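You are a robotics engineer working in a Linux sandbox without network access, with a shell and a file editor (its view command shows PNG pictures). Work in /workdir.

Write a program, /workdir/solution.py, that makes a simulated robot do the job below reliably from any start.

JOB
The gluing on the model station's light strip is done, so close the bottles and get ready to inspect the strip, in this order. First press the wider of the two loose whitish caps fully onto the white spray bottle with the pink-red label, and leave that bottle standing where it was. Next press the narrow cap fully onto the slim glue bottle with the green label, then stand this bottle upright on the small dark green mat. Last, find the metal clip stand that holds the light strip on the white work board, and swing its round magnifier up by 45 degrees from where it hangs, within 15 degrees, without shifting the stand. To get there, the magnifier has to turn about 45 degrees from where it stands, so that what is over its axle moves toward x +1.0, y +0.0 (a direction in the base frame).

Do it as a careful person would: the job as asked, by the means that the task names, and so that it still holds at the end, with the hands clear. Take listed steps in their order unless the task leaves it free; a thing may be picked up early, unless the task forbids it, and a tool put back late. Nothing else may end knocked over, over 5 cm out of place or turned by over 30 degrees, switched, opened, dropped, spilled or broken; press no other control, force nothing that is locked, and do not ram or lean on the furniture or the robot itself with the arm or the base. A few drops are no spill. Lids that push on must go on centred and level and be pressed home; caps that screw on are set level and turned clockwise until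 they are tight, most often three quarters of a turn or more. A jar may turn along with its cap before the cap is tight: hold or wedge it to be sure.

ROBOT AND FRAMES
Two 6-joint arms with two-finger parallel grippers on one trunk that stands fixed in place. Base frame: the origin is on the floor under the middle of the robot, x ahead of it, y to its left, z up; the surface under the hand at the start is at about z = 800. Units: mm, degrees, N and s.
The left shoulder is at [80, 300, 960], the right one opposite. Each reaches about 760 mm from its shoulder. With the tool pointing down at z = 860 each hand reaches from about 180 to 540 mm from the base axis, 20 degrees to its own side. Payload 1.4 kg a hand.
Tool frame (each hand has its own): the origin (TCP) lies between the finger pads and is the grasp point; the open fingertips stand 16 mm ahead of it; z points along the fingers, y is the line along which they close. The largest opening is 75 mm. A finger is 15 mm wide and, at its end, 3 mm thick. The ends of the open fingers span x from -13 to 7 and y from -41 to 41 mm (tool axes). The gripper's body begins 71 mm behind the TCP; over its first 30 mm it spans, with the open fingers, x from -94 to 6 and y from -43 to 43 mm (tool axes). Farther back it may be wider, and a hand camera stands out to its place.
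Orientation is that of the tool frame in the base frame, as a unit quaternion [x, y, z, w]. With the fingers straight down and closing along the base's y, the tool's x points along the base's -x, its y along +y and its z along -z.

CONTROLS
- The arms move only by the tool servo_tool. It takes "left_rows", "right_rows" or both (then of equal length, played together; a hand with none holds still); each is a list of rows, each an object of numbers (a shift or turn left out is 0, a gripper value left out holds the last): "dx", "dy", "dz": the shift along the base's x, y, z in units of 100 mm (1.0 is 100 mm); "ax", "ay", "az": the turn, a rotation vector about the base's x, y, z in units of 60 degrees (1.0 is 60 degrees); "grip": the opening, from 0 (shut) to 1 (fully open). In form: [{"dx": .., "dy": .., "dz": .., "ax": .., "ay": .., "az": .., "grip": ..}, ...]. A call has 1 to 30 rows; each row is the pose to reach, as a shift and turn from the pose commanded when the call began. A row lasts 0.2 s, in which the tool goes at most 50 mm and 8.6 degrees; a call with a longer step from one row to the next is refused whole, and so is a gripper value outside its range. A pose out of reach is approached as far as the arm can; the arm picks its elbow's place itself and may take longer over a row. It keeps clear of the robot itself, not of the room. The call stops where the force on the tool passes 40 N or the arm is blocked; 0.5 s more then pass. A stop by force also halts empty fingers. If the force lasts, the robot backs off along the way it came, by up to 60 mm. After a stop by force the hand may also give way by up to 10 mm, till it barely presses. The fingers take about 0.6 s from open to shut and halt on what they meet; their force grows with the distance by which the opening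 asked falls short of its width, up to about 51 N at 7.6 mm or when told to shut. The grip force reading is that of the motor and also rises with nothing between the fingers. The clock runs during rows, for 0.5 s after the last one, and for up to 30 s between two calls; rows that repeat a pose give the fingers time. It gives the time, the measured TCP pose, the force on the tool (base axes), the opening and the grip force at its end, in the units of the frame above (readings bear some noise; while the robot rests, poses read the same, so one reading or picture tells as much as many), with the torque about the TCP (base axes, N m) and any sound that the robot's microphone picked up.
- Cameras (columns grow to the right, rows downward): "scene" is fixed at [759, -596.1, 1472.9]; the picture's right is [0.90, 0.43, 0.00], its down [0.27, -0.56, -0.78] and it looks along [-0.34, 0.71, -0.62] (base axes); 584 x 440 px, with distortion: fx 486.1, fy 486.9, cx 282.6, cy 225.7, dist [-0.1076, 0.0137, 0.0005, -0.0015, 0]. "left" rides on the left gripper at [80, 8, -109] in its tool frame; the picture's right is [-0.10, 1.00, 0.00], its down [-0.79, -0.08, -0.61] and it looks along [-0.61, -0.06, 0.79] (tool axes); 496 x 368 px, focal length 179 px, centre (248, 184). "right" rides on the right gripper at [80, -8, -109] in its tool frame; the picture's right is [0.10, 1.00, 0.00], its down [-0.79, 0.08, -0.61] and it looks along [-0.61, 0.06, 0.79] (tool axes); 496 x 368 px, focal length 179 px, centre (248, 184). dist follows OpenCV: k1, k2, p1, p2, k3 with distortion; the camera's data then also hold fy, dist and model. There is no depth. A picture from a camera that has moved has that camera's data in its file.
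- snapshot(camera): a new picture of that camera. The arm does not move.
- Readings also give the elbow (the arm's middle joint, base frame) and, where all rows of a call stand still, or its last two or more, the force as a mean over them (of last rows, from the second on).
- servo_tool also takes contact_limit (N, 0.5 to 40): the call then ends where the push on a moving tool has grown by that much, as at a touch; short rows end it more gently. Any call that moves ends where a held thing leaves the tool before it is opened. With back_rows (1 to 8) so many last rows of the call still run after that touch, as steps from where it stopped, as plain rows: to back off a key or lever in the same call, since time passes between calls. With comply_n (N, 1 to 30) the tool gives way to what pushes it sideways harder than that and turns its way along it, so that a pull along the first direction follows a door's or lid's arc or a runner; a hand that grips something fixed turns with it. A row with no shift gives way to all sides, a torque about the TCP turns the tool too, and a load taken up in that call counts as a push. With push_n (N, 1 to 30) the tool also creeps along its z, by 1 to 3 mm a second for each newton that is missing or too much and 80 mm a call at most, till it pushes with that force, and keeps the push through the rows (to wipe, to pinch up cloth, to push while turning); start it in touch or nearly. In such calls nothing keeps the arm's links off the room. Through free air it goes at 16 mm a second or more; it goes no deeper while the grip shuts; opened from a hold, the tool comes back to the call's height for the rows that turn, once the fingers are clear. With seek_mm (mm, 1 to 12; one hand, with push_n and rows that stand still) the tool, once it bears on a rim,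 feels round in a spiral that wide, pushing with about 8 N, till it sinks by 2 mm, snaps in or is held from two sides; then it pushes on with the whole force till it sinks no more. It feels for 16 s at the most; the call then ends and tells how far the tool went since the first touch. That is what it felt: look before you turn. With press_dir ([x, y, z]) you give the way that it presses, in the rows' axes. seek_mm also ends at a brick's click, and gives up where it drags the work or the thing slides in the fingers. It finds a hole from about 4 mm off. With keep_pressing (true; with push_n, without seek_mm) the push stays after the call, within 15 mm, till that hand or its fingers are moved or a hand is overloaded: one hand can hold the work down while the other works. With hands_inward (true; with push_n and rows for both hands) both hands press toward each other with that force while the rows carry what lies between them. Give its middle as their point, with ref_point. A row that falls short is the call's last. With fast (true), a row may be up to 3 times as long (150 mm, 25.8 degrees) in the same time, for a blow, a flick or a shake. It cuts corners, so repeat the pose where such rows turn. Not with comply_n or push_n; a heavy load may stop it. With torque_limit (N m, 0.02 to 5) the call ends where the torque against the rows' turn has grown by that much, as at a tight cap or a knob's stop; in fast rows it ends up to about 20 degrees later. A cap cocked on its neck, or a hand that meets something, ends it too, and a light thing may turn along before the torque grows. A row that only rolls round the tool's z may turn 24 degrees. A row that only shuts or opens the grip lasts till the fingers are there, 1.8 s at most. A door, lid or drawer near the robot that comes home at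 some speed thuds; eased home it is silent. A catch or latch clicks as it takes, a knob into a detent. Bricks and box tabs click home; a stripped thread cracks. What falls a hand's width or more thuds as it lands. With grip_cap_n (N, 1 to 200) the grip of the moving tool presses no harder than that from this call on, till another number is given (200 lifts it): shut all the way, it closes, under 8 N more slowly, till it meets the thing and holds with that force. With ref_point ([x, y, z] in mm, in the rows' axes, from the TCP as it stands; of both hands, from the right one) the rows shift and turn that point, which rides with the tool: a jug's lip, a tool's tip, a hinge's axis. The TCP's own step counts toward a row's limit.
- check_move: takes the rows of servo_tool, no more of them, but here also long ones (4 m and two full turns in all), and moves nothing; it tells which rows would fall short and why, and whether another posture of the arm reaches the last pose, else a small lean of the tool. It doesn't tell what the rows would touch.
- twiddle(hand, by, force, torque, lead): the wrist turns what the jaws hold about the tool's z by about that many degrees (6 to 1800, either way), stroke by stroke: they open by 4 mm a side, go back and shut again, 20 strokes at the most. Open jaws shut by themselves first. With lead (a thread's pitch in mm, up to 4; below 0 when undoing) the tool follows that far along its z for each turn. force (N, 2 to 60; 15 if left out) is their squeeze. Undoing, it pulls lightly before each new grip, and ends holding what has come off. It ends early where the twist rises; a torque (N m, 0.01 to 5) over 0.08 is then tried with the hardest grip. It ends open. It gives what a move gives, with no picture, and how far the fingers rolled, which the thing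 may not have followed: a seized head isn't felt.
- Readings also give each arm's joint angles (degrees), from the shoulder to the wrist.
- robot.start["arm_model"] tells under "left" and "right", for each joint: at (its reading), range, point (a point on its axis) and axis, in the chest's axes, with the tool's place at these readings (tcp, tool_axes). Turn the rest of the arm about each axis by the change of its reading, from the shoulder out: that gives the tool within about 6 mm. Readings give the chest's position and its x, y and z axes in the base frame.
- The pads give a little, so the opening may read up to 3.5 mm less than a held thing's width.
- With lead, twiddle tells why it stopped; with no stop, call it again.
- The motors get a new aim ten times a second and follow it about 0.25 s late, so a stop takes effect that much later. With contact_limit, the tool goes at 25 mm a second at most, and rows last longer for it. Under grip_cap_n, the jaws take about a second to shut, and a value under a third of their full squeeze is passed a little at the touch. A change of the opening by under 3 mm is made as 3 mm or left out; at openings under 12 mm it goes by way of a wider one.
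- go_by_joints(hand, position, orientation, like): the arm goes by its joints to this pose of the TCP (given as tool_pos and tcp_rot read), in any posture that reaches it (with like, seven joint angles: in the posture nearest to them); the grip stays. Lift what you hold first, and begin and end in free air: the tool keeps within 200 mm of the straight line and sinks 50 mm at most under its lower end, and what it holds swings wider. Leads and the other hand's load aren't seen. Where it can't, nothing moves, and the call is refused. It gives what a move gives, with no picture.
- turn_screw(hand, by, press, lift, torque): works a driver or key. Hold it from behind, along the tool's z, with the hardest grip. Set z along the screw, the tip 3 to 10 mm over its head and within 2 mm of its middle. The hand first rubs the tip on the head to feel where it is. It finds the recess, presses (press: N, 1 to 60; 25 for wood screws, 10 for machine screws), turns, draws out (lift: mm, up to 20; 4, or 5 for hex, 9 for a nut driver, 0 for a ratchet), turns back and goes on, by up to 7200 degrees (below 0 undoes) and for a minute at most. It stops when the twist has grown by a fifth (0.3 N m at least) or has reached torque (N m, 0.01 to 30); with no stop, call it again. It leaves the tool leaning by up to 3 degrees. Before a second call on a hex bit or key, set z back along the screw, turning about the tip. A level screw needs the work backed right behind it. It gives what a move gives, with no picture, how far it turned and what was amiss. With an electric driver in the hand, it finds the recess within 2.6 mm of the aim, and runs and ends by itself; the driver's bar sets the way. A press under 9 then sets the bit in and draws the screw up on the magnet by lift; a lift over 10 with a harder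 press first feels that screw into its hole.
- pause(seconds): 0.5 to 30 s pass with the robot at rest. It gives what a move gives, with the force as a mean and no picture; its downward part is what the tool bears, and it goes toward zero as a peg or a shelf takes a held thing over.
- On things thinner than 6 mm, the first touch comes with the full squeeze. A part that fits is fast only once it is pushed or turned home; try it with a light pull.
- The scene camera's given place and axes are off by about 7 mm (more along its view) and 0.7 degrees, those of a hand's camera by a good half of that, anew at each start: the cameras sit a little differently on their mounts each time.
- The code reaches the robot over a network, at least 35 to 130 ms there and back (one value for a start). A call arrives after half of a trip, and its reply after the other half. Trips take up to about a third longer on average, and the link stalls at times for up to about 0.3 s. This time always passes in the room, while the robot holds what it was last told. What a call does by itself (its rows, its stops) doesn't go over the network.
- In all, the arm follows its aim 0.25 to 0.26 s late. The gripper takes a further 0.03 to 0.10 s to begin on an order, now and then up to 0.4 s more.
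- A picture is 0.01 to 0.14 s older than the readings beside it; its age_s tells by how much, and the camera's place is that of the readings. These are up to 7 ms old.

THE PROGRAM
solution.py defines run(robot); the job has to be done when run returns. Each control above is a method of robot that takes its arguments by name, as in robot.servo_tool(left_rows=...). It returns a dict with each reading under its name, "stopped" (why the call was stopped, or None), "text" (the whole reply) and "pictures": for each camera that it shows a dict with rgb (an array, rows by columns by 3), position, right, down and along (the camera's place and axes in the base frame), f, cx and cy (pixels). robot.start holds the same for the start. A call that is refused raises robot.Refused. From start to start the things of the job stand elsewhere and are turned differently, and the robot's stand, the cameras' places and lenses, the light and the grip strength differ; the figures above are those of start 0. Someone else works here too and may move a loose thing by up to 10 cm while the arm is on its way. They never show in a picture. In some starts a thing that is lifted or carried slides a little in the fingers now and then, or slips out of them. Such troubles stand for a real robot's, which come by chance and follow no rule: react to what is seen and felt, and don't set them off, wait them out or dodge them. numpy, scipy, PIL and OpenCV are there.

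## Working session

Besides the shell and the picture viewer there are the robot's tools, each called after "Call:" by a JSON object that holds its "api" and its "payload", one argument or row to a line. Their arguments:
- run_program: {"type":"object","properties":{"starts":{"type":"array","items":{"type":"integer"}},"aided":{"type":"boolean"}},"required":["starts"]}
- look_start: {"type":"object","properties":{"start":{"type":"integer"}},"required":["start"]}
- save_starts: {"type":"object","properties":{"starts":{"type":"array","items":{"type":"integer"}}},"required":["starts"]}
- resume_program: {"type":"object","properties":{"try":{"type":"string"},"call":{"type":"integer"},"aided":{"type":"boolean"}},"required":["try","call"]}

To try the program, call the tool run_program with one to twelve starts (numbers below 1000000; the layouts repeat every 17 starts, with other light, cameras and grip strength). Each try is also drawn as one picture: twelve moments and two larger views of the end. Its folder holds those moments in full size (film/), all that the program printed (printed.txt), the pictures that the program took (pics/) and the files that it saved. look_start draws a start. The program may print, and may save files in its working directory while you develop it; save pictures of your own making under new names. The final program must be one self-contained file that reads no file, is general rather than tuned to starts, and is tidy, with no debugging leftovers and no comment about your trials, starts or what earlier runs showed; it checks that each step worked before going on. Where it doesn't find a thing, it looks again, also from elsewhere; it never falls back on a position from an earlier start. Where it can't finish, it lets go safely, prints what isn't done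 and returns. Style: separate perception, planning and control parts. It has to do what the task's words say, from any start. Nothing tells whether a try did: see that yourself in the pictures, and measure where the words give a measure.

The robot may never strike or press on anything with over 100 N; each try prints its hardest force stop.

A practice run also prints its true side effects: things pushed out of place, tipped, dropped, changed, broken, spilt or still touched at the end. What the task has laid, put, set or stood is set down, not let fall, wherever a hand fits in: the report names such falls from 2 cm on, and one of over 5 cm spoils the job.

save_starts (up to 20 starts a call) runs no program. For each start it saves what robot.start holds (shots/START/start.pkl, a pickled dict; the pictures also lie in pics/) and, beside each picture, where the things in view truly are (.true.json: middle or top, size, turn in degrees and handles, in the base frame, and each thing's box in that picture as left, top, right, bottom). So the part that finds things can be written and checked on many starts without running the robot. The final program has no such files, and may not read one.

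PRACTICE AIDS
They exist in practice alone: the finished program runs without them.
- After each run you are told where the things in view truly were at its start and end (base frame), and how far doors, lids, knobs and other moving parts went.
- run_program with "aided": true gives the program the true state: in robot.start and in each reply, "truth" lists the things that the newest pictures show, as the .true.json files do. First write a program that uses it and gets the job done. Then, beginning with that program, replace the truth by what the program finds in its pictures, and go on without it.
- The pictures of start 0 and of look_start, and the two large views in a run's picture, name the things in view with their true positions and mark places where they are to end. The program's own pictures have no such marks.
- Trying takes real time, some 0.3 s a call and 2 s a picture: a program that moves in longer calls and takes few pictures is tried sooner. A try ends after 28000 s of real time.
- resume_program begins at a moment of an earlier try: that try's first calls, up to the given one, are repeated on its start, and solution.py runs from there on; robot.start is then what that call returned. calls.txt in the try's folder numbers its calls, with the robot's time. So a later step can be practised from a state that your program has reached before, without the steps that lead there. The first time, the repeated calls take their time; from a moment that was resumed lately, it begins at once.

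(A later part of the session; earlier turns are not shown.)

Call:
{"api": "run_program", "payload": {
  "starts": [208,210,211,212,213,214,215,216,217,218]
}}

```text
start 208: the program ran to its end; ended at 320 s after 215 calls; force stops 0; side effects: none; picture: runs/036_start208/film.png
truly, at the start (base frame, mm): glue activator bottle middle [385.0, -43.0, 852.0], turned -61.0 degrees; instant glue bottle middle [512.0, 81.0, 847.0], turned 51.0 degrees; small craft mat middle [654.0, -122.0, 803.0], turned -90.0 degrees; magnifier middle [669.0, 35.0, 856.0], turned to -0.2 degrees (shut -5.0, open 95.0); spray cap middle [500.0, -210.0, 814.0], turned -90.0 degrees; glue cap middle [490.0, 130.0, 811.0], turned -90.0 degrees; activator spray button middle [385.0, -43.0, 915.0], slid to -0.0 (shut 0.0, open 5.0); notched model roof middle [670.0, 300.0, 810.0], turned -84.0 degrees; green circuit board middle [725.0, 402.0, 801.0], turned -98.0 degrees; pliers handle middle [744.0, -214.0, 828.0], turned to 34.0 degrees (shut 0.0, open 50.0); spare clamp pin middle [729.0, 119.0, 851.0], turned to -0.0 degrees (shut -50.0, open 50.0); spare-clamp wing nut middle [739.0, 119.0, 863.0], turned to -0.0 degrees (shut -180.0, open 90.0); long-nose pliers middle [782.0, -221.0, 828.0], turned 63.0 degrees; yellow strip lead middle [765.0, -151.0, 881.0]; solder reel middle [801.0, 391.0, 815.0], turned -70.0 degrees; blue strip lead middle [754.0, -88.0, 846.0]
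truly, at the end (base frame, mm): glue activator bottle middle [385.0, -42.0, 852.0], turned -61.0 degrees; instant glue bottle middle [645.0, -128.0, 851.0], turned 41.0 degrees; small craft mat middle [654.0, -122.0, 803.0], turned -90.0 degrees; magnifier middle [665.0, 33.0, 912.0], turned to 45.2 degrees (shut -5.0, open 95.0); spray cap middle [385.0, -42.0, 912.0], turned -65.0 degrees; notched model roof middle [670.0, 300.0, 810.0], turned -84.0 degrees
truly, parts that move: magnifier turns from -5 (shut) to 95 (open) degrees: -0.2 at the start, -0.2 to 45.2 on the way, 45.2 at the end; activator spray button slides from 0 (shut) to 5 (open) mm: -0 at the start, -0 to -0 on the way, -0 at the end; pliers handle turns from 0 (shut) to 50 (open) degrees: 34 at the start, 34 to 34 on the way, 34 at the end; spare clamp pin turns from -50 (shut) to 50 (open) degrees: -0 at the start, -0 to -0 on the way, -0 at the end; spare-clamp wing nut turns from -180 (shut) to 90 (open) degrees: -0 at the start, -0 to -0 on the way, -0 at the end; magnifier wing nut turns from -180 (shut) to 90 (open) degrees: 0 at the start, 0 to 0 on the way, 0 at the end; stand cross bar turns from -60 (shut) to 60 (open) degrees: -0 at the start, -0 to -0 on the way, -0 at the end; clip wing nut turns from -180 (shut) to 90 (open) degrees: 0 at the start, 0 to 0 on the way, 0 at the end
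214 All done.

start 210: the program ran to its end; ended at 290 s after 187 calls; force stops 0; side effects: none; picture: runs/036_start210/film.png
truly, at the start (base frame, mm): glue activator bottle middle [380.0, -148.0, 852.0], turned -65.0 degrees; instant glue bottle middle [519.0, 170.0, 847.0], turned -138.0 degrees; small craft mat middle [604.0, -122.0, 803.0], turned -90.0 degrees; magnifier middle [619.0, 35.0, 856.0], turned to -0.2 degrees (shut -5.0, open 95.0); spray cap middle [450.0, -210.0, 814.0], turned -90.0 degrees; activator spray button middle [380.0, -148.0, 915.0], slid to -0.0 (shut 0.0, open 5.0); glue cap middle [440.0, 130.0, 811.0], turned -90.0 degrees; notched model roof middle [620.0, 300.0, 810.0], turned -84.0 degrees; pliers handle middle [694.0, -214.0, 828.0], turned to 34.0 degrees (shut 0.0, open 50.0); spare clamp pin middle [679.0, 119.0, 851.0], turned to -0.0 degrees (shut -50.0, open 50.0); long-nose pliers middle [732.0, -221.0, 828.0], turned 63.0 degrees; spare-clamp wing nut middle [689.0, 119.0, 863.0], turned to -0.0 degrees (shut -180.0, open 90.0); yellow strip lead middle [715.0, -151.0, 881.0]; blue strip lead middle [704.0, -88.0, 846.0]; magnifier wing nut middle [675.0, 31.0, 886.0], turned to 0.0 degrees (shut -180.0, open 90.0); stand cross bar middle [700.0, 47.0, 876.0], turned to -0.0 degrees (shut -60.0, open 60.0)
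truly, at the end (base frame, mm): glue activator bottle middle [380.0, -148.0, 852.0], turned -65.0 degrees; instant glue bottle middle [602.0, -121.0, 851.0], turned -166.0 degrees; small craft mat middle [604.0, -122.0, 803.0], turned -90.0 degrees; magnifier middle [623.0, 29.0, 908.0], turned to 42.0 degrees (shut -5.0, open 95.0); spray cap middle [380.0, -148.0, 912.0], turned -99.0 degrees; notched model roof middle [620.0, 300.0, 810.0], turned -84.0 degrees; glue cap middle [602.0, -121.0, 892.0], turned -107.0 degrees; model wall panel middle [460.0, -750.0, 801.0], turned -90.0 degrees
truly, parts that move: magnifier turns from -5 (shut) to 95 (open) degrees: -0.2 at the start, -0.2 to 42.1 on the way, 42 at the end; activator spray button slides from 0 (shut) to 5 (open) mm: -0 at the start, -0 to -0 on the way, -0 at the end; pliers handle turns from 0 (shut) to 50 (open) degrees: 34 at the start, 34 to 34 on the way, 34 at the end; spare clamp pin turns from -50 (shut) to 50 (open) degrees: -0 at the start, -0 to -0 on the way, -0 at the end; spare-clamp wing nut turns from -180 (shut) to 90 (open) degrees: -0 at the start, -0 to -0 on the way, 0 at the end; magnifier wing nut turns from -180 (shut) to 90 (open) degrees: 0 at the start, 0 to 0 on the way, 0 at the end; stand cross bar turns from -60 (shut) to 60 (open) degrees: -0 at the start, -0.3 to -0 on the way, -0.3 at the end; clip wing nut turns from -180 (shut) to 90 (open) degrees: 0 at the start, 0 to 0 on the way, 0 at the end
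186 All done.

start 211: the program ran to its end; ended at 274 s after 196 calls; force stops 0; side effects: none; picture: runs/036_start211/film.png
truly, at the start (base frame, mm): glue activator bottle middle [506.0, 77.0, 852.0], turned 122.0 degrees; instant glue bottle middle [443.0, 177.0, 847.0], turned -102.0 degrees; small craft mat middle [654.0, -22.0, 803.0], turned -90.0 degrees; magnifier middle [669.0, 135.0, 856.0], turned to -0.2 degrees (shut -5.0, open 95.0); glue cap middle [490.0, 230.0, 811.0], turned -90.0 degrees; spray cap middle [500.0, -110.0, 814.0], turned -90.0 degrees; activator spray button middle [506.0, 77.0, 915.0], slid to -0.0 (shut 0.0, open 5.0); notched model roof middle [670.0, 400.0, 810.0], turned -84.0 degrees; spare clamp pin middle [729.0, 219.0, 851.0], turned to -0.0 degrees (shut -50.0, open 50.0); spare-clamp wing nut middle [739.0, 219.0, 863.0], turned to -0.0 degrees (shut -180.0, open 90.0); model entrance steps middle [630.0, 560.0, 806.0], turned -86.0 degrees; magnifier wing nut middle [725.0, 131.0, 886.0], turned to 0.0 degrees (shut -180.0, open 90.0); model wall panel middle [510.0, -650.0, 801.0], turned -90.0 degrees; stand cross bar middle [750.0, 147.0, 876.0], turned to -0.0 degrees (shut -60.0, open 60.0); helping-hands stand middle [750.0, 136.0, 851.0], turned -91.0 degrees; green circuit board middle [725.0, 502.0, 801.0], turned -98.0 degrees
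truly, at the end (base frame, mm): glue activator bottle middle [507.0, 77.0, 852.0], turned 122.0 degrees; instant glue bottle middle [647.0, -2.0, 851.0], turned -127.0 degrees; small craft mat middle [654.0, -22.0, 803.0], turned -90.0 degrees; magnifier middle [670.0, 129.0, 907.0], turned to 41.1 degrees (shut -5.0, open 95.0); model wall panel middle [510.0, -650.0, 801.0], turned -90.0 degrees; sponge middle [390.0, -730.0, 816.0]; spray cap middle [507.0, 77.0, 912.0], turned -72.0 degrees; notched model roof middle [670.0, 400.0, 810.0], turned -84.0 degrees; model entrance steps middle [630.0, 560.0, 806.0], turned -86.0 degrees
truly, parts that move: magnifier turns from -5 (shut) to 95 (open) degrees: -0.2 at the start, -0.2 to 41.1 on the way, 41.1 at the end; activator spray button slides from 0 (shut) to 5 (open) mm: -0 at the start, -0 to -0 on the way, -0 at the end; spare clamp pin turns from -50 (shut) to 50 (open) degrees: -0 at the start, -0 to -0 on the way, -0 at the end; spare-clamp wing nut turns from -180 (shut) to 90 (open) degrees: -0 at the start, -0 to -0 on the way, -0 at the end; magnifier wing nut turns from -180 (shut) to 90 (open) degrees: 0 at the start, 0 to 0 on the way, 0 at the end; stand cross bar turns from -60 (shut) to 60 (open) degrees: -0 at the start, -0.1 to -0 on the way, -0.1 at the end; pliers handle turns from 0 (shut) to 50 (open) degrees: 34 at the start, 34 to 34 on the way, 34 at the end; clip wing nut turns from -180 (shut) to 90 (open) degrees: 0 at the start, 0 to 0 on the way, 0 at the end
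195 All done.

start 212: the program ran to its end; ended at 268 s after 186 calls; force stops 0; side effects: none; picture: runs/036_start212/film.png
truly, at the start (base frame, mm): glue activator bottle middle [312.0, -140.0, 852.0], turned 66.0 degrees; instant glue bottle middle [300.0, 123.0, 847.0], turned 168.0 degrees; small craft mat middle [554.0, -72.0, 803.0], turned -90.0 degrees; magnifier middle [569.0, 85.0, 856.0], turned to -0.2 degrees (shut -5.0, open 95.0); glue cap middle [390.0, 180.0, 811.0], turned -90.0 degrees; spray cap middle [400.0, -160.0, 814.0], turned -90.0 degrees; activator spray button middle [312.0, -140.0, 915.0], slid to -0.0 (shut 0.0, open 5.0); notched model roof middle [570.0, 350.0, 810.0], turned -84.0 degrees; model entrance steps middle [530.0, 510.0, 806.0], turned -86.0 degrees; spare clamp pin middle [629.0, 169.0, 851.0], turned to -0.0 degrees (shut -50.0, open 50.0); spare-clamp wing nut middle [639.0, 169.0, 863.0], turned to -0.0 degrees (shut -180.0, open 90.0); pliers handle middle [644.0, -164.0, 828.0], turned to 34.0 degrees (shut 0.0, open 50.0); long-nose pliers middle [682.0, -171.0, 828.0], turned 63.0 degrees; magnifier wing nut middle [625.0, 81.0, 886.0], turned to 0.0 degrees (shut -180.0, open 90.0); stand cross bar middle [650.0, 97.0, 876.0], turned to -0.0 degrees (shut -60.0, open 60.0); helping-hands stand middle [650.0, 86.0, 851.0], turned -91.0 degrees
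truly, at the end (base frame, mm): glue activator bottle middle [312.0, -140.0, 852.0], turned 66.0 degrees; instant glue bottle middle [553.0, -70.0, 851.0], turned 133.0 degrees; small craft mat middle [554.0, -72.0, 803.0], turned -90.0 degrees; magnifier middle [574.0, 82.0, 914.0], turned to 47.1 degrees (shut -5.0, open 95.0); spray cap middle [312.0, -140.0, 912.0], turned -127.0 degrees; notched model roof middle [570.0, 350.0, 810.0], turned -84.0 degrees; model wall panel middle [410.0, -700.0, 801.0], turned -90.0 degrees; sponge middle [290.0, -780.0, 816.0]; glue cap middle [553.0, -70.0, 892.0], turned -136.0 degrees; spare clamp pin middle [628.0, 168.0, 851.0], turned to -0.0 degrees (shut -50.0, open 50.0); spare-clamp wing nut middle [638.0, 168.0, 863.0], turned to -0.0 degrees (shut -180.0, open 90.0); pliers handle middle [644.0, -164.0, 828.0], turned to 34.0 degrees (shut 0.0, open 50.0)
truly, parts that move: magnifier turns from -5 (shut) to 95 (open) degrees: -0.2 at the start, -0.2 to 47.1 on the way, 47.1 at the end; activator spray button slides from 0 (shut) to 5 (open) mm: -0 at the start, -0 to -0 on the way, -0 at the end; spare clamp pin turns from -50 (shut) to 50 (open) degrees: -0 at the start, -0 to -0 on the way, -0 at the end; spare-clamp wing nut turns from -180 (shut) to 90 (open) degrees: -0 at the start, -0 to -0 on the way, -0 at the end; pliers handle turns from 0 (shut) to 50 (open) degrees: 34 at the start, 34 to 34 on the way, 34 at the end; magnifier wing nut turns from -180 (shut) to 90 (open) degrees: 0 at the start, 0 to 0 on the way, 0 at the end; stand cross bar turns from -60 (shut) to 60 (open) degrees: -0 at the start, -0.2 to -0 on the way, -0.2 at the end; bar wing nut turns from -180 (shut) to 90 (open) degrees: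 -0 at the start, -0 to -0 on the way, -0 at the end
185 All done.

start 213: the program ran to its end; ended at 279 s after 203 calls; force stops 0; side effects: none; picture: runs/036_start213/film.png
truly, at the start (base frame, mm): glue activator bottle middle [370.0, -41.0, 852.0], turned 45.0 degrees; instant glue bottle middle [396.0, 194.0, 847.0], turned 10.0 degrees; small craft mat middle [604.0, -72.0, 803.0], turned -90.0 degrees; magnifier middle [619.0, 85.0, 856.0], turned to -0.2 degrees (shut -5.0, open 95.0); glue cap middle [440.0, 180.0, 811.0], turned -90.0 degrees; spray cap middle [450.0, -160.0, 814.0], turned -90.0 degrees; notched model roof middle [620.0, 350.0, 810.0], turned -84.0 degrees; activator spray button middle [370.0, -41.0, 915.0], slid to -0.0 (shut 0.0, open 5.0); model entrance steps middle [580.0, 510.0, 806.0], turned -86.0 degrees; spare clamp pin middle [679.0, 169.0, 851.0], turned to -0.0 degrees (shut -50.0, open 50.0); spare-clamp wing nut middle [689.0, 169.0, 863.0], turned to -0.0 degrees (shut -180.0, open 90.0); green circuit board middle [675.0, 452.0, 801.0], turned -98.0 degrees; pliers handle middle [694.0, -164.0, 828.0], turned to 34.0 degrees (shut 0.0, open 50.0); magnifier wing nut middle [675.0, 81.0, 886.0], turned to 0.0 degrees (shut -180.0, open 90.0); long-nose pliers middle [732.0, -171.0, 828.0], turned 63.0 degrees; stand cross bar middle [700.0, 97.0, 876.0], turned to -0.0 degrees (shut -60.0, open 60.0)
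truly, at the end (base frame, mm): glue activator bottle middle [368.0, -42.0, 852.0], turned 45.0 degrees; instant glue bottle middle [600.0, -78.0, 851.0], turned -23.0 degrees; small craft mat middle [604.0, -72.0, 803.0], turned -90.0 degrees; magnifier middle [623.0, 81.0, 911.0], turned to 44.4 degrees (shut -5.0, open 95.0); model entrance steps middle [580.0, 510.0, 806.0], turned -86.0 degrees; notched model roof middle [620.0, 350.0, 810.0], turned -84.0 degrees; spray cap middle [368.0, -42.0, 912.0], turned -72.0 degrees; model wall panel middle [460.0, -700.0, 801.0], turned -90.0 degrees; green circuit board middle [675.0, 452.0, 801.0], turned -98.0 degrees; sponge middle [340.0, -780.0, 816.0]; glue cap middle [600.0, -78.0, 892.0], turned -162.0 degrees
truly, parts that move: magnifier turns from -5 (shut) to 95 (open) degrees: -0.2 at the start, -0.2 to 44.5 on the way, 44.4 at the end; activator spray button slides from 0 (shut) to 5 (open) mm: -0 at the start, -0 to -0 on the way, -0 at the end; spare clamp pin turns from -50 (shut) to 50 (open) degrees: -0 at the start, -0 to -0 on the way, -0 at the end; spare-clamp wing nut turns from -180 (shut) to 90 (open) degrees: -0 at the start, -0 to -0 on the way, 0 at the end; pliers handle turns from 0 (shut) to 50 (open) degrees: 34 at the start, 34 to 34 on the way, 34 at the end; magnifier wing nut turns from -180 (shut) to 90 (open) degrees: 0 at the start, 0 to 0 on the way, 0 at the end; stand cross bar turns from -60 (shut) to 60 (open) degrees: -0 at the start, -0.1 to -0 on the way, -0.1 at the end; clip wing nut turns from -180 (shut) to 90 (open) degrees: 0 at the start, 0 to 0 on the way, 0 at the end
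202 All done.

start 214: the program ran to its end; ended at 265 s after 189 calls; force stops 0; side effects: none; picture: runs/036_start214/film.png
truly, at the start (base frame, mm): glue activator bottle middle [416.0, 60.0, 852.0], turned 5.0 degrees; instant glue bottle middle [344.0, 225.0, 847.0], turned -177.0 degrees; small craft mat middle [554.0, -72.0, 803.0], turned -90.0 degrees; magnifier middle [569.0, 85.0, 856.0], turned to -0.2 degrees (shut -5.0, open 95.0); glue cap middle [390.0, 180.0, 811.0], turned -90.0 degrees; spray cap middle [400.0, -160.0, 814.0], turned -90.0 degrees; notched model roof middle [570.0, 350.0, 810.0], turned -84.0 degrees; activator spray button middle [416.0, 60.0, 915.0], slid to -0.0 (shut 0.0, open 5.0); model entrance steps middle [530.0, 510.0, 806.0], turned -86.0 degrees; spare clamp pin middle [629.0, 169.0, 851.0], turned to -0.0 degrees (shut -50.0, open 50.0); spare-clamp wing nut middle [639.0, 169.0, 863.0], turned to -0.0 degrees (shut -180.0, open 90.0); green circuit board middle [625.0, 452.0, 801.0], turned -98.0 degrees; pliers handle middle [644.0, -164.0, 828.0], turned to 34.0 degrees (shut 0.0, open 50.0); long-nose pliers middle [682.0, -171.0, 828.0], turned 63.0 degrees; magnifier wing nut middle [625.0, 81.0, 886.0], turned to 0.0 degrees (shut -180.0, open 90.0); stand cross bar middle [650.0, 97.0, 876.0], turned to -0.0 degrees (shut -60.0, open 60.0)
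truly, at the end (base frame, mm): glue activator bottle middle [415.0, 58.0, 852.0], turned 5.0 degrees; instant glue bottle middle [562.0, -63.0, 851.0], turned 145.0 degrees; small craft mat middle [554.0, -72.0, 803.0], turned -90.0 degrees; magnifier middle [574.0, 82.0, 912.0], turned to 45.4 degrees (shut -5.0, open 95.0); model entrance steps middle [530.0, 510.0, 806.0], turned -86.0 degrees; notched model roof middle [570.0, 350.0, 810.0], turned -84.0 degrees; activator spray button middle [415.0, 58.0, 915.0], slid to -0.0 (shut 0.0, open 5.0); spray cap middle [415.0, 58.0, 912.0], turned -68.0 degrees; green circuit board middle [625.0, 452.0, 801.0], turned -98.0 degrees; model wall panel middle [410.0, -700.0, 801.0], turned -90.0 degrees; soldering iron middle [702.0, 535.0, 842.0], turned -90.0 degrees; spare clamp pin middle [629.0, 168.0, 851.0], turned to -0.0 degrees (shut -50.0, open 50.0); spare-clamp wing nut middle [640.0, 168.0, 863.0], turned to -0.0 degrees (shut -180.0, open 90.0); sponge middle [290.0, -780.0, 816.0]; solder reel middle [701.0, 441.0, 815.0], turned -70.0 degrees; glue cap middle [562.0, -63.0, 892.0], turned 168.0 degrees
truly, parts that move: magnifier turns from -5 (shut) to 95 (open) degrees: -0.2 at the start, -0.2 to 45.4 on the way, 45.4 at the end; activator spray button slides from 0 (shut) to 5 (open) mm: -0 at the start, -0 to -0 on the way, -0 at the end; spare clamp pin turns from -50 (shut) to 50 (open) degrees: -0 at the start, -0 to -0 on the way, -0 at the end; spare-clamp wing nut turns from -180 (shut) to 90 (open) degrees: -0 at the start, -0 to -0 on the way, -0 at the end; pliers handle turns from 0 (shut) to 50 (open) degrees: 34 at the start, 34 to 34 on the way, 34 at the end; magnifier wing nut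 turns from -180 (shut) to 90 (open) degrees: 0 at the start, 0 to 0 on the way, 0 at the end; stand cross bar turns from -60 (shut) to 60 (open) degrees: -0 at the start, -0 to -0 on the way, -0 at the end; clip wing nut turns from -180 (shut) to 90 (open) degrees: 0 at the start, 0 to 0 on the way, 0 at the end
188 All done.

start 215: the program ran to its end; ended at 277 s after 191 calls; force stops 0; side effects: none; picture: runs/036_start215/film.png
truly, at the start (base frame, mm): glue activator bottle middle [413.0, -62.0, 852.0], turned -150.0 degrees; instant glue bottle middle [430.0, 89.0, 847.0], turned -10.0 degrees; small craft mat middle [654.0, -72.0, 803.0], turned -90.0 degrees; magnifier middle [669.0, 85.0, 856.0], turned to -0.2 degrees (shut -5.0, open 95.0); glue cap middle [490.0, 180.0, 811.0], turned -90.0 degrees; spray cap middle [500.0, -160.0, 814.0], turned -90.0 degrees; activator spray button middle [413.0, -62.0, 915.0], slid to -0.0 (shut 0.0, open 5.0); notched model roof middle [670.0, 350.0, 810.0], turned -84.0 degrees; model entrance steps middle [630.0, 510.0, 806.0], turned -86.0 degrees; spare clamp pin middle [729.0, 169.0, 851.0], turned to -0.0 degrees (shut -50.0, open 50.0); spare-clamp wing nut middle [739.0, 169.0, 863.0], turned to -0.0 degrees (shut -180.0, open 90.0); green circuit board middle [725.0, 452.0, 801.0], turned -98.0 degrees; pliers handle middle [744.0, -164.0, 828.0], turned to 34.0 degrees (shut 0.0, open 50.0); magnifier wing nut middle [725.0, 81.0, 886.0], turned to 0.0 degrees (shut -180.0, open 90.0); long-nose pliers middle [782.0, -171.0, 828.0], turned 63.0 degrees; stand cross bar middle [750.0, 97.0, 876.0], turned to -0.0 degrees (shut -60.0, open 60.0)
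truly, at the end (base frame, mm): glue activator bottle middle [414.0, -62.0, 852.0], turned -151.0 degrees; instant glue bottle middle [682.0, -85.0, 851.0], turned -37.0 degrees; small craft mat middle [654.0, -72.0, 803.0], turned -90.0 degrees; magnifier middle [667.0, 84.0, 906.0], turned to 40.1 degrees (shut -5.0, open 95.0); spray cap middle [414.0, -62.0, 912.0], turned -80.0 degrees; model entrance steps middle [630.0, 510.0, 806.0], turned -86.0 degrees; model wall panel middle [510.0, -700.0, 801.0], turned -90.0 degrees; notched model roof middle [670.0, 350.0, 810.0], turned -84.0 degrees; sponge middle [390.0, -780.0, 816.0]
truly, parts that move: magnifier turns from -5 (shut) to 95 (open) degrees: -0.2 at the start, -0.2 to 40.1 on the way, 40.1 at the end; activator spray button slides from 0 (shut) to 5 (open) mm: -0 at the start, -0 to -0 on the way, -0 at the end; spare clamp pin turns from -50 (shut) to 50 (open) degrees: -0 at the start, -0 to -0 on the way, -0 at the end; spare-clamp wing nut turns from -180 (shut) to 90 (open) degrees: -0 at the start, -0 to -0 on the way, -0 at the end; pliers handle turns from 0 (shut) to 50 (open) degrees: 34 at the start, 34 to 34 on the way, 34 at the end; magnifier wing nut turns from -180 (shut) to 90 (open) degrees: 0 at the start, 0 to 0 on the way, 0 at the end; stand cross bar turns from -60 (shut) to 60 (open) degrees: -0 at the start, -0.1 to -0 on the way, -0.1 at the end; clip wing nut turns from -180 (shut) to 90 (open) degrees: 0 at the start, 0 to 0 on the way, 0 at the end
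190 All done.

start 216: the program ran to its end; ended at 395 s after 244 calls; force stops 0; side effects: none; picture: runs/036_start216/film.png
truly, at the start (base frame, mm): glue activator bottle middle [452.0, -108.0, 852.0], turned -90.0 degrees; instant glue bottle middle [328.0, 183.0, 847.0], turned -126.0 degrees; small craft mat middle [554.0, -22.0, 803.0], turned -90.0 degrees; magnifier middle [569.0, 135.0, 856.0], turned to -0.2 degrees (shut -5.0, open 95.0); glue cap middle [390.0, 230.0, 811.0], turned -90.0 degrees; spray cap middle [400.0, -110.0, 814.0], turned -90.0 degrees; activator spray button middle [452.0, -108.0, 915.0], slid to -0.0 (shut 0.0, open 5.0); notched model roof middle [570.0, 400.0, 810.0], turned -84.0 degrees; magnifier wing nut middle [625.0, 131.0, 886.0], turned to 0.0 degrees (shut -180.0, open 90.0); stand cross bar middle [650.0, 147.0, 876.0], turned to -0.0 degrees (shut -60.0, open 60.0); helping-hands stand middle [650.0, 136.0, 851.0], turned -91.0 degrees; model entrance steps middle [530.0, 560.0, 806.0], turned -86.0 degrees; green circuit board middle [625.0, 502.0, 801.0], turned -98.0 degrees; pliers handle middle [644.0, -114.0, 828.0], turned to 34.0 degrees (shut 0.0, open 50.0); clip wing nut middle [647.0, 87.0, 895.0], turned to 0.0 degrees (shut -180.0, open 90.0); long-nose pliers middle [682.0, -121.0, 828.0], turned 63.0 degrees
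truly, at the end (base frame, mm): glue activator bottle middle [452.0, -108.0, 852.0], turned -89.0 degrees; instant glue bottle middle [565.0, -24.0, 851.0], turned -110.0 degrees; small craft mat middle [554.0, -22.0, 803.0], turned -90.0 degrees; magnifier middle [576.0, 132.0, 910.0], turned to 43.7 degrees (shut -5.0, open 95.0); notched model roof middle [570.0, 400.0, 810.0], turned -84.0 degrees; model entrance steps middle [530.0, 560.0, 806.0], turned -86.0 degrees; spray cap middle [452.0, -108.0, 912.0], turned -87.0 degrees; model wall panel middle [410.0, -650.0, 801.0], turned -90.0 degrees; green circuit board middle [625.0, 502.0, 801.0], turned -98.0 degrees; sponge middle [290.0, -730.0, 816.0]; spare clamp pin middle [631.0, 219.0, 851.0], turned to -0.0 degrees (shut -50.0, open 50.0); spare-clamp wing nut middle [641.0, 219.0, 863.0], turned to 0.0 degrees (shut -180.0, open 90.0); soldering iron middle [702.0, 585.0, 842.0], turned -90.0 degrees; solder reel middle [701.0, 491.0, 815.0], turned -70.0 degrees; wire spool middle [609.0, -629.0, 815.0], turned 60.0 degrees; stand cross bar middle [654.0, 147.0, 876.0], turned to -0.1 degrees (shut -60.0, open 60.0)
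truly, parts that move: magnifier turns from -5 (shut) to 95 (open) degrees: -0.2 at the start, -0.2 to 43.8 on the way, 43.7 at the end; activator spray button slides from 0 (shut) to 5 (open) mm: -0 at the start, -0 to -0 on the way, -0 at the end; magnifier wing nut turns from -180 (shut) to 90 (open) degrees: 0 at the start, 0 to 0 on the way, 0 at the end; stand cross bar turns from -60 (shut) to 60 (open) degrees: -0 at the start, -0.1 to -0 on the way, -0.1 at the end; pliers handle turns from 0 (shut) to 50 (open) degrees: 34 at the start, 34 to 34 on the way, 34 at the end; clip wing nut turns from -180 (shut) to 90 (open) degrees: 0 at the start, 0 to 0 on the way, 0 at the end; clip arm turns from -60 (shut) to 60 (open) degrees: -0 at the start, -0.1 to -0 on the way, -0.1 at the end; crocodile clip turns from 0 (shut) to 26 (open) degrees: -0.1 at the start, -0.1 to -0.1 on the way, -0.1 at the end
122 While trying to stand the glue bottle on the mat: the left arm was stopped: stopped in row 14 (left hand): the held thing left the tool; the commanded pose is now the measured one.
157 While trying to stand the glue bottle on the mat: the jaws do not get round the glue bottle.
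243 All done.

start 217: the program ran to its end; ended at 270 s after 182 calls; force stops 0; side effects: none; picture: runs/036_start217/film.png
truly, at the start (base frame, mm): glue activator bottle middle [392.0, 65.0, 852.0], turned 84.0 degrees; instant glue bottle middle [451.0, 268.0, 847.0], turned -167.0 degrees; small craft mat middle [604.0, -22.0, 803.0], turned -90.0 degrees; magnifier middle [619.0, 135.0, 856.0], turned to -0.2 degrees (shut -5.0, open 95.0); glue cap middle [440.0, 230.0, 811.0], turned -90.0 degrees; spray cap middle [450.0, -110.0, 814.0], turned -90.0 degrees; activator spray button middle [392.0, 65.0, 915.0], slid to -0.0 (shut 0.0, open 5.0); notched model roof middle [620.0, 400.0, 810.0], turned -84.0 degrees; spare clamp pin middle [679.0, 219.0, 851.0], turned to -0.0 degrees (shut -50.0, open 50.0); spare-clamp wing nut middle [689.0, 219.0, 863.0], turned to -0.0 degrees (shut -180.0, open 90.0); magnifier wing nut middle [675.0, 131.0, 886.0], turned to 0.0 degrees (shut -180.0, open 90.0); model entrance steps middle [580.0, 560.0, 806.0], turned -86.0 degrees; stand cross bar middle [700.0, 147.0, 876.0], turned to -0.0 degrees (shut -60.0, open 60.0); helping-hands stand middle [700.0, 136.0, 851.0], turned -91.0 degrees; pliers handle middle [694.0, -114.0, 828.0], turned to 34.0 degrees (shut 0.0, open 50.0); green circuit board middle [675.0, 502.0, 801.0], turned -98.0 degrees
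truly, at the end (base frame, mm): glue activator bottle middle [393.0, 66.0, 852.0], turned 83.0 degrees; instant glue bottle middle [629.0, -21.0, 851.0], turned 168.0 degrees; small craft mat middle [604.0, -22.0, 803.0], turned -90.0 degrees; magnifier middle [621.0, 135.0, 914.0], turned to 47.4 degrees (shut -5.0, open 95.0); spray cap middle [393.0, 66.0, 912.0], turned -64.0 degrees; model wall panel middle [460.0, -650.0, 801.0], turned -90.0 degrees; notched model roof middle [620.0, 400.0, 810.0], turned -84.0 degrees; model entrance steps middle [580.0, 560.0, 806.0], turned -86.0 degrees; sponge middle [340.0, -730.0, 816.0]; green circuit board middle [675.0, 502.0, 801.0], turned -98.0 degrees; spare clamp pin middle [677.0, 220.0, 851.0], turned to -0.0 degrees (shut -50.0, open 50.0); spare-clamp wing nut middle [688.0, 220.0, 863.0], turned to 0.0 degrees (shut -180.0, open 90.0); top bench cabinet drawer middle [510.0, -600.0, 671.0], slid to 0.0 (shut 0.0, open 455.0)
truly, parts that move: magnifier turns from -5 (shut) to 95 (open) degrees: -0.2 at the start, -0.2 to 47.5 on the way, 47.4 at the end; activator spray button slides from 0 (shut) to 5 (open) mm: -0 at the start, -0 to -0 on the way, -0 at the end; spare clamp pin turns from -50 (shut) to 50 (open) degrees: -0 at the start, -0 to -0 on the way, -0 at the end; spare-clamp wing nut turns from -180 (shut) to 90 (open) degrees: -0 at the start, -0 to -0 on the way, 0 at the end; magnifier wing nut turns from -180 (shut) to 90 (open) degrees: 0 at the start, 0 to 0 on the way, 0 at the end; stand cross bar turns from -60 (shut) to 60 (open) degrees: -0 at the start, -0 to -0 on the way, 0 at the end; pliers handle turns from 0 (shut) to 50 (open) degrees: 34 at the start, 34 to 34 on the way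, 34 at the end; clip wing nut turns from -180 (shut) to 90 (open) degrees: 0 at the start, 0 to 0 on the way, 0 at the end
181 All done.

start 218: the program ran to its end; ended at 281 s after 198 calls; force stops 0; side effects: none; picture: runs/036_start218/film.png
truly, at the start (base frame, mm): glue activator bottle middle [481.0, -115.0, 852.0], turned -121.0 degrees; instant glue bottle middle [396.0, 95.0, 847.0], turned 147.0 degrees; small craft mat middle [604.0, -122.0, 803.0], turned -90.0 degrees; magnifier middle [619.0, 35.0, 856.0], turned to -0.2 degrees (shut -5.0, open 95.0); spray cap middle [450.0, -210.0, 814.0], turned -90.0 degrees; glue cap middle [440.0, 130.0, 811.0], turned -90.0 degrees; activator spray button middle [481.0, -115.0, 915.0], slid to -0.0 (shut 0.0, open 5.0); notched model roof middle [620.0, 300.0, 810.0], turned -84.0 degrees; model entrance steps middle [580.0, 460.0, 806.0], turned -86.0 degrees; pliers handle middle [694.0, -214.0, 828.0], turned to 34.0 degrees (shut 0.0, open 50.0); spare clamp pin middle [679.0, 119.0, 851.0], turned to -0.0 degrees (shut -50.0, open 50.0); spare-clamp wing nut middle [689.0, 119.0, 863.0], turned to -0.0 degrees (shut -180.0, open 90.0); long-nose pliers middle [732.0, -221.0, 828.0], turned 63.0 degrees; yellow strip lead middle [715.0, -151.0, 881.0]; solder reel middle [751.0, 391.0, 815.0], turned -70.0 degrees; blue strip lead middle [704.0, -88.0, 846.0]
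truly, at the end (base frame, mm): glue activator bottle middle [482.0, -115.0, 852.0], turned -121.0 degrees; instant glue bottle middle [608.0, -126.0, 851.0], turned 128.0 degrees; small craft mat middle [604.0, -122.0, 803.0], turned -90.0 degrees; magnifier middle [622.0, 31.0, 914.0], turned to 47.4 degrees (shut -5.0, open 95.0); spray cap middle [482.0, -115.0, 912.0], turned -83.0 degrees; notched model roof middle [620.0, 300.0, 810.0], turned -84.0 degrees; model wall panel middle [460.0, -750.0, 801.0], turned -90.0 degrees; glue cap middle [608.0, -126.0, 892.0], turned -95.0 degrees
truly, parts that move: magnifier turns from -5 (shut) to 95 (open) degrees: -0.2 at the start, -0.2 to 47.4 on the way, 47.4 at the end; activator spray button slides from 0 (shut) to 5 (open) mm: -0 at the start, -0 to -0 on the way, -0 at the end; pliers handle turns from 0 (shut) to 50 (open) degrees: 34 at the start, 34 to 34 on the way, 34 at the end; spare clamp pin turns from -50 (shut) to 50 (open) degrees: -0 at the start, -0 to -0 on the way, -0 at the end; spare-clamp wing nut turns from -180 (shut) to 90 (open) degrees: -0 at the start, -0 to -0 on the way, 0 at the end; clip wing nut turns from -180 (shut) to 90 (open) degrees: 0 at the start, 0 to 0 on the way, 0 at the end; clip arm turns from -60 (shut) to 60 (open) degrees: -0 at the start, -0.1 to -0 on the way, -0.1 at the end; magnifier wing nut turns from -180 (shut) to 90 (open) degrees: 0 at the start, 0 to 0 on the way, 0 at the end
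197 All done.
```

```bash
cd /workdir; cat tools/tr.sh; awk '$1>=110 && $1<=200' runs/036_start216/trace.txt | cut -c1-185 | grep -v "inhand" | head -120; echo ======; grep -n "mat\|plan carry" runs/036_start215/trace.txt | cut -c1-200 | grep -v "fit "
```

```text
#!/bin/bash
# usage: tr.sh run from to [regex]
f=$(ls -d /workdir/runs/$1*|head -1)/trace.txt
awk -v a=${2:-0} -v b=${3:-9999} '$1>=a && $1<=b' $f | grep -E "${4:-.}" | sed -E 's/  */ /g; s/\[ /[/g; s/\.0([],])/\1/g; s/ (close|survey|stand_on_mat|find_station|raise_magnifier)\/[a-z_\/]*$//' | cut -c1-170 | head -${5:-90}
110    clutter glue bottle [317.8 177.4 794.7] moved [ 7.9 -6.  -6.9] q 0.60 seen 1.00
111    slide left miss [-2.1  0.8 -1.8]
112    clutter glue bottle [320.  175.5 794.8] moved [ 2.2 -1.9  0.1] q 0.68 seen 0.86
113    slide left miss [-0.1  0.5 -1.3]
114    clutter glue bottle [319.4 175.1 804.3] moved [-0.6 -0.4  9.5] q 0.72 seen 0.71
115    slide left miss [ 1.6 -0.2  1.6]
116    clutter glue bottle [320.2 176.3 794.7] moved [ 0.8  1.2 -9.6] q 0.63 seen 0.86
117    slide left miss [-1.4  1.9 -2.6]
118    clutter glue bottle [320.7 177.  795.3] moved [0.5 0.8 0.6] q 0.69 seen 0.86
119 shut left w 25.70 f 8.50
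120    slide left miss [-1.3  1.1 -0.9] glue bottle [319.2 178.3 814.4] w 25.70 (None, None)
122   !! stand_on_mat/carry/go/travel/_f1 heard None stopped stopped in row 14 (left hand): the held thing left the tool; the commanded pose is now the measured one
122 PRINT While trying to stand the glue bottle on the mat: the left arm was stopped: stopped in row 14 (left hand): the held thing left the tool; the commanded pose is now the measured
125    slide left miss [-0.5 -0.3 -2.8]
126 go left [ 310.  400. 1000.] yaw 20 pitch 20 miss [-1.1 -0.5 -0.6] rows 18 t 190.90
127 mat (1.71, array([550., -34., 804.]), array([nan, nan, nan]), 0.0)
129 go left [450. 230. 990.] yaw -45 pitch 30 miss [ 1.4 -0.5 -0.4] rows 12 t 195.70
130    fit spray bottle [ 429.8 -118.2  795.7] err [nan nan nan] moved [ -0.1 -10.7  -4.3] tilt 2.5 q 0.81 seen 1.00 d 410 start_over/survey/look
130    fit glue bottle [423.8  74.2 802.8] err [nan nan nan] moved [-0.9 -0.5  2.8] tilt 3.7 q 0.79 seen 1.00 d 274 start_over/survey/look
130    plumb left glue bottle tilt [0.7 3.6] off [ 2.6 -2.3  1.9]
130 mat (1.54, array([531.3, -18.7, 804. ]), array([nan, nan, nan]), -3.0000000000000004)
132 go right [ 450. -230.  990.] yaw 45 pitch 30 miss [-3.4 -1.4 -2.3] rows 12 t 202.40
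133    fit spray bottle [ 468.9 -108.1  792.1] err [nan nan nan] moved [ 3.9  6.8 -7.9] tilt 1.4 q 0.61 seen 0.94 d 281 start_over/survey/look
133    fit glue bottle [457.9  58.  802.5] err [nan nan nan] moved [-1.5 -6.   2.5] tilt 4.4 q 0.65 seen 1.00 d 386 start_over/survey/look
133    plumb right spray bottle tilt [1. 1.] off [-3.9  0.4 -0.8]
133 mat (0.76, array([568., -36., 804.]), array([nan, nan, nan]), 0.0)
134 go left [ 310.  400. 1000.] yaw 20 pitch 20 miss [-1.7 -0.5 -1.8] rows 12 t 207.70
135 go right [ 310. -400. 1000.] yaw -20 pitch 20 miss [-1.2  1.5 -2.5] rows 13 t 210.90
135 located spray bottle [ 452.1 -113.5  800. ] err [nan nan nan] support 0.59
135 located glue bottle [433.9  71.6 800. ] err [nan nan nan] support 0.66
135 missing set()
135 plan carry 2.78 left 45
136 go left [508.7  -5.8 965. ] yaw -34 pitch 30 miss [2.  0.  1.3] rows 19 t 220.80
137 mat (1.06, array([534., -26., 804.]), array([nan, nan, nan]), 3.0000000000000004)
138 go left [391.3  97.7 965. ] yaw -31 pitch 30 miss [ 1.2  0.7 -1.8] rows 8 t 223.60
139    fit spray bottle [ 437.5 -114.2  795.4] err [nan nan nan] moved [ 3.6 -8.7 -4.6] tilt 0.6 q 0.82 seen 0.93 d 319 stand_on_mat/carry/look_over/look
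139    fit glue bottle [428.2  75.9 802.7] err [nan nan nan] moved [-0.3  0.2  2.7] tilt 1.2 q 0.84 seen 1.00 d 212 stand_on_mat/carry/look_over/look
139    plumb left glue bottle tilt [-1.   0.7] off [ 2.8 -2.3  1.8]
141 go left [423.8  78.5 880.3] yaw -31 pitch 45 miss [-0.6  0.4 -1.3] rows 6 t 228.10
142    clutter glue bottle [431.7  70.9 796. ] moved [ 4.5 -5.6 -6.4] q 0.60 seen 1.00
143    slide left miss [-0.4  0.7 -0.9]
144    clutter glue bottle [434.8  67.1 796.3] moved [ 3.1 -3.8  0.3] q 0.65 seen 0.86
145    slide left miss [ 1.1 -0.4  0.7]
146    clutter glue bottle [448.5  58.  796.4] moved [13.7 -9.   0.1] q 0.62 seen 0.86
147    slide left miss [0.6 0.1 0.1]
148    clutter glue bottle [434.8  67.  796.8] moved [-13.7   9.    0.4] q 0.71 seen 0.86
149    slide left miss [-0.3  0.7 -2.4]
150    clutter glue bottle [449.3  58.7 798.4] moved [14.6 -8.4  1.6] q 0.63 seen 0.86
151    slide left miss [ 0.7 -0.2 -0.1]
152    clutter glue bottle [433.8  68.4 796.4] moved [-15.6   9.7  -2. ] q 0.66 seen 0.86
153    slide left miss [ 0.3  0.6 -2.3]
154    clutter glue bottle [449.7  58.6 797.8] moved [15.9 -9.8  1.3] q 0.65 seen 0.86
155    slide left miss [ 0.2 -0.7  0.9]
157 PRINT While trying to stand the glue bottle on the mat: the jaws do not get round the glue bottle.
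158 go left [ 310.  400. 1000.] yaw 20 pitch 20 miss [ 0.4  1.2 -0.7] rows 16 t 263.10
159 mat (1.71, array([550., -34., 804.]), array([nan, nan, nan]), 0.0)
161 go left [290. 140. 990.] yaw -30 pitch 10 miss [0.1 0.  0.1] rows 12 t 267.90
162    fit spray bottle [519.4 218.7 816.7] err [nan nan nan] moved [-15.6   1.4  16.7] tilt 1.6 q 0.21 seen 0.74 d 314 start_over/survey/look
162    fit glue bottle [419.1  79.1 805.4] err [nan nan nan] moved [-4.2  2.5  5.4] tilt 1.6 q 0.83 seen 1.00 d 326 start_over/survey/look
162    plumb left glue bottle tilt [-1.5  0.4] off [ 2.9 -2.6  1.4]
162 mat (1.31, array([523.6, -23.2, 804. ]), array([nan, nan, nan]), -3.0000000000000004)
164 go right [ 290. -140.  990.] yaw 30 pitch 10 miss [-0.9 -1.4 -1.6] rows 12 t 274.30
165    fit spray bottle [ 466.6 -110.8  793.4] err [nan nan nan] moved [ 4.5  1.3 -6.6] tilt 5.5 q 0.77 seen 0.84 d 336 start_over/survey/look
165    fit glue bottle [520.4 146.1 765. ] err [nan nan nan] moved [ 31.5  32.2 -35. ] tilt 3.1 q 0.43 seen 0.90 d 507 start_over/survey/look
165 mat (0.57, array([563., -44., 804.]), array([nan, nan, nan]), 3.0000000000000004)
166 go left [ 310.  400. 1000.] yaw 20 pitch 20 miss [ 0.9  0.8 -1. ] rows 12 t 279.70
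167 go right [ 310. -400. 1000.] yaw -20 pitch 20 miss [-0.5  0.1 -3. ] rows 12 t 282.70
167 located spray bottle [ 454.  -115.2  800. ] err [nan nan nan] support 0.40
167 located glue bottle [432.3  76.  800. ] err [nan nan nan] support 0.50
167 missing set()
167 plan carry 7.58 left 45
168 go left [508.7  -5.8 965. ] yaw -34 pitch 30 miss [0.  0.2 2.6] rows 19 t 292.60
169 mat (1.0, array([532., -26., 804.]), array([nan, nan, nan]), 0.0)
170 go left [389.5 101.8 965. ] yaw -31 pitch 30 miss [ 0.8  1.  -1.3] rows 8 t 295.30
171    fit spray bottle [ 432.3 -113.5  794.3] err [nan nan nan] moved [ 2.9 -8.5 -5.7] tilt 0.8 q 0.80 seen 1.00 d 318 stand_on_mat/carry/look_over/look
171    fit glue bottle [425.1  76.5 802.6] err [nan nan nan] moved [-0.4  0.5  2.6] tilt 1.2 q 0.82 seen 1.00 d 214 stand_on_mat/carry/look_over/look
171    plumb left glue bottle tilt [-1.   0.8] off [ 3.1 -2.6  1.3]
173 go left [421.9  80.5 880.2] yaw -55 pitch 45 miss [ 1.2  1.8 -0.6] rows 7 t 300.00
174    clutter glue bottle [430.3  71.9 796. ] moved [ 6.2 -5.4 -6.2] q 0.63 seen 1.00
175    slide left miss [ 0.3  0.4 -0.8]
176    clutter glue bottle [431.6  65.4 795.4] moved [ 1.3 -6.5 -0.6] q 0.72 seen 0.86
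177    slide left miss [0.9 0.3 0.6]
178    clutter glue bottle [432.1  65.7 795.6] moved [0.5 0.3 0.2] q 0.72 seen 0.86
179 shut left w 25.70 f 11.50
180    slide left miss [-0.   1.4 -3.6] glue bottle [432.4  67.8 812. ] w 25.70 (None, None)
182 go left [547.7 -32.5 875. ] yaw -34 pitch 45 miss [-0.8  0.9 -0.6] rows 12 t 313.40
184    slide left miss [ 0.8 -0.4  2.1] glue bottle [550.1 -33.4 824.4] w 25.70 (None, None)
185    slide left miss [-1.3  0.7 -0.4] glue bottle [547.8 -32.1 819. ] w 25.70 (None, None)
186    slide left miss [ 0.7  1.9 -0.8] glue bottle [549.8 -31.  815.6] w 25.70 (None, None)
187    slide left miss [ 0.1  0.9 -1.4] glue bottle [549.3 -32.1 812. ] w 25.70 (None, None)
188    slide left miss [ 0.5 -0.5  1.5] glue bottle [550.  -33.6 811.9] w 25.70 (None, None)
189    slide left miss [-1.1  1.4 -1. ] glue bottle [548.1 -31.4 806.4] w 25.70 (None, None)
190    slide left miss [-1.7  0.8  0.1] glue bottle [547.4 -32.  804.5] w 25.70 (None, None)
191    slide left miss [ 0.3  2.2 -0.1] glue bottle [549.4 -30.7 801.3] w 25.70 (None, None)
192    slide left miss [ 1.  -0.8  3.7] glue bottle [550.7 -34.  802.1] w 25.70 (None, None)
193    slide left miss [2.  0.1 5.6] glue bottle [551.6 -33.1 801. ] w 25.70 (None, None)
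194    slide left miss [ 2.6 -2.3  8.1] glue bottle [552.7 -35.9 800.5] w 25.70 (None, None)
195    slide left miss [ 0.4 -0.9  2. ] glue bottle [553.5 -36.9 801. ] w 25.70 (None, None)
197    slide left miss [ 0.4  0.2 -4.6]
198 go left [ 310.  400. 1000.] yaw 20 pitch 20 miss [ 0.3  1.4 -1. ] rows 20 t 334.70
199 go right [509.3 -60.4 965. ] yaw 28 pitch 30 miss [-0.7  1.  -0.1] rows 17 t 338.80
200    fit glue bottle [577.6 -27.8 802.6] err [nan nan nan] moved [-1.4 -3.   2.6] tilt 2.2 q 0.49 seen 1.00 d 240 stand_on_mat/stands_on_mat/look_over/look
200    plumb right glue bottle tilt [-1.8 -1.3] off [-3.8  0.6 -0.8]
======
5:5 mat (1.61, array([666., -74., 804.]), array([nan, nan, nan]), 0.0)
10:8 mat (0.86, array([632.4, -44.8, 804. ]), array([nan, nan, nan]), -3.0000000000000004)
15:11 mat (1.38, array([618., -54., 804.]), array([nan, nan, nan]), 6.000000000000001)
153:105 plan carry 10.54 right 50
156:108 mat (1.12, array([638., -66., 804.]), array([nan, nan, nan]), 3.0000000000000004)
182:137 mat (1.15, array([643.3, -66.7, 804. ]), array([nan, nan, nan]), 6.000000000000001)
```

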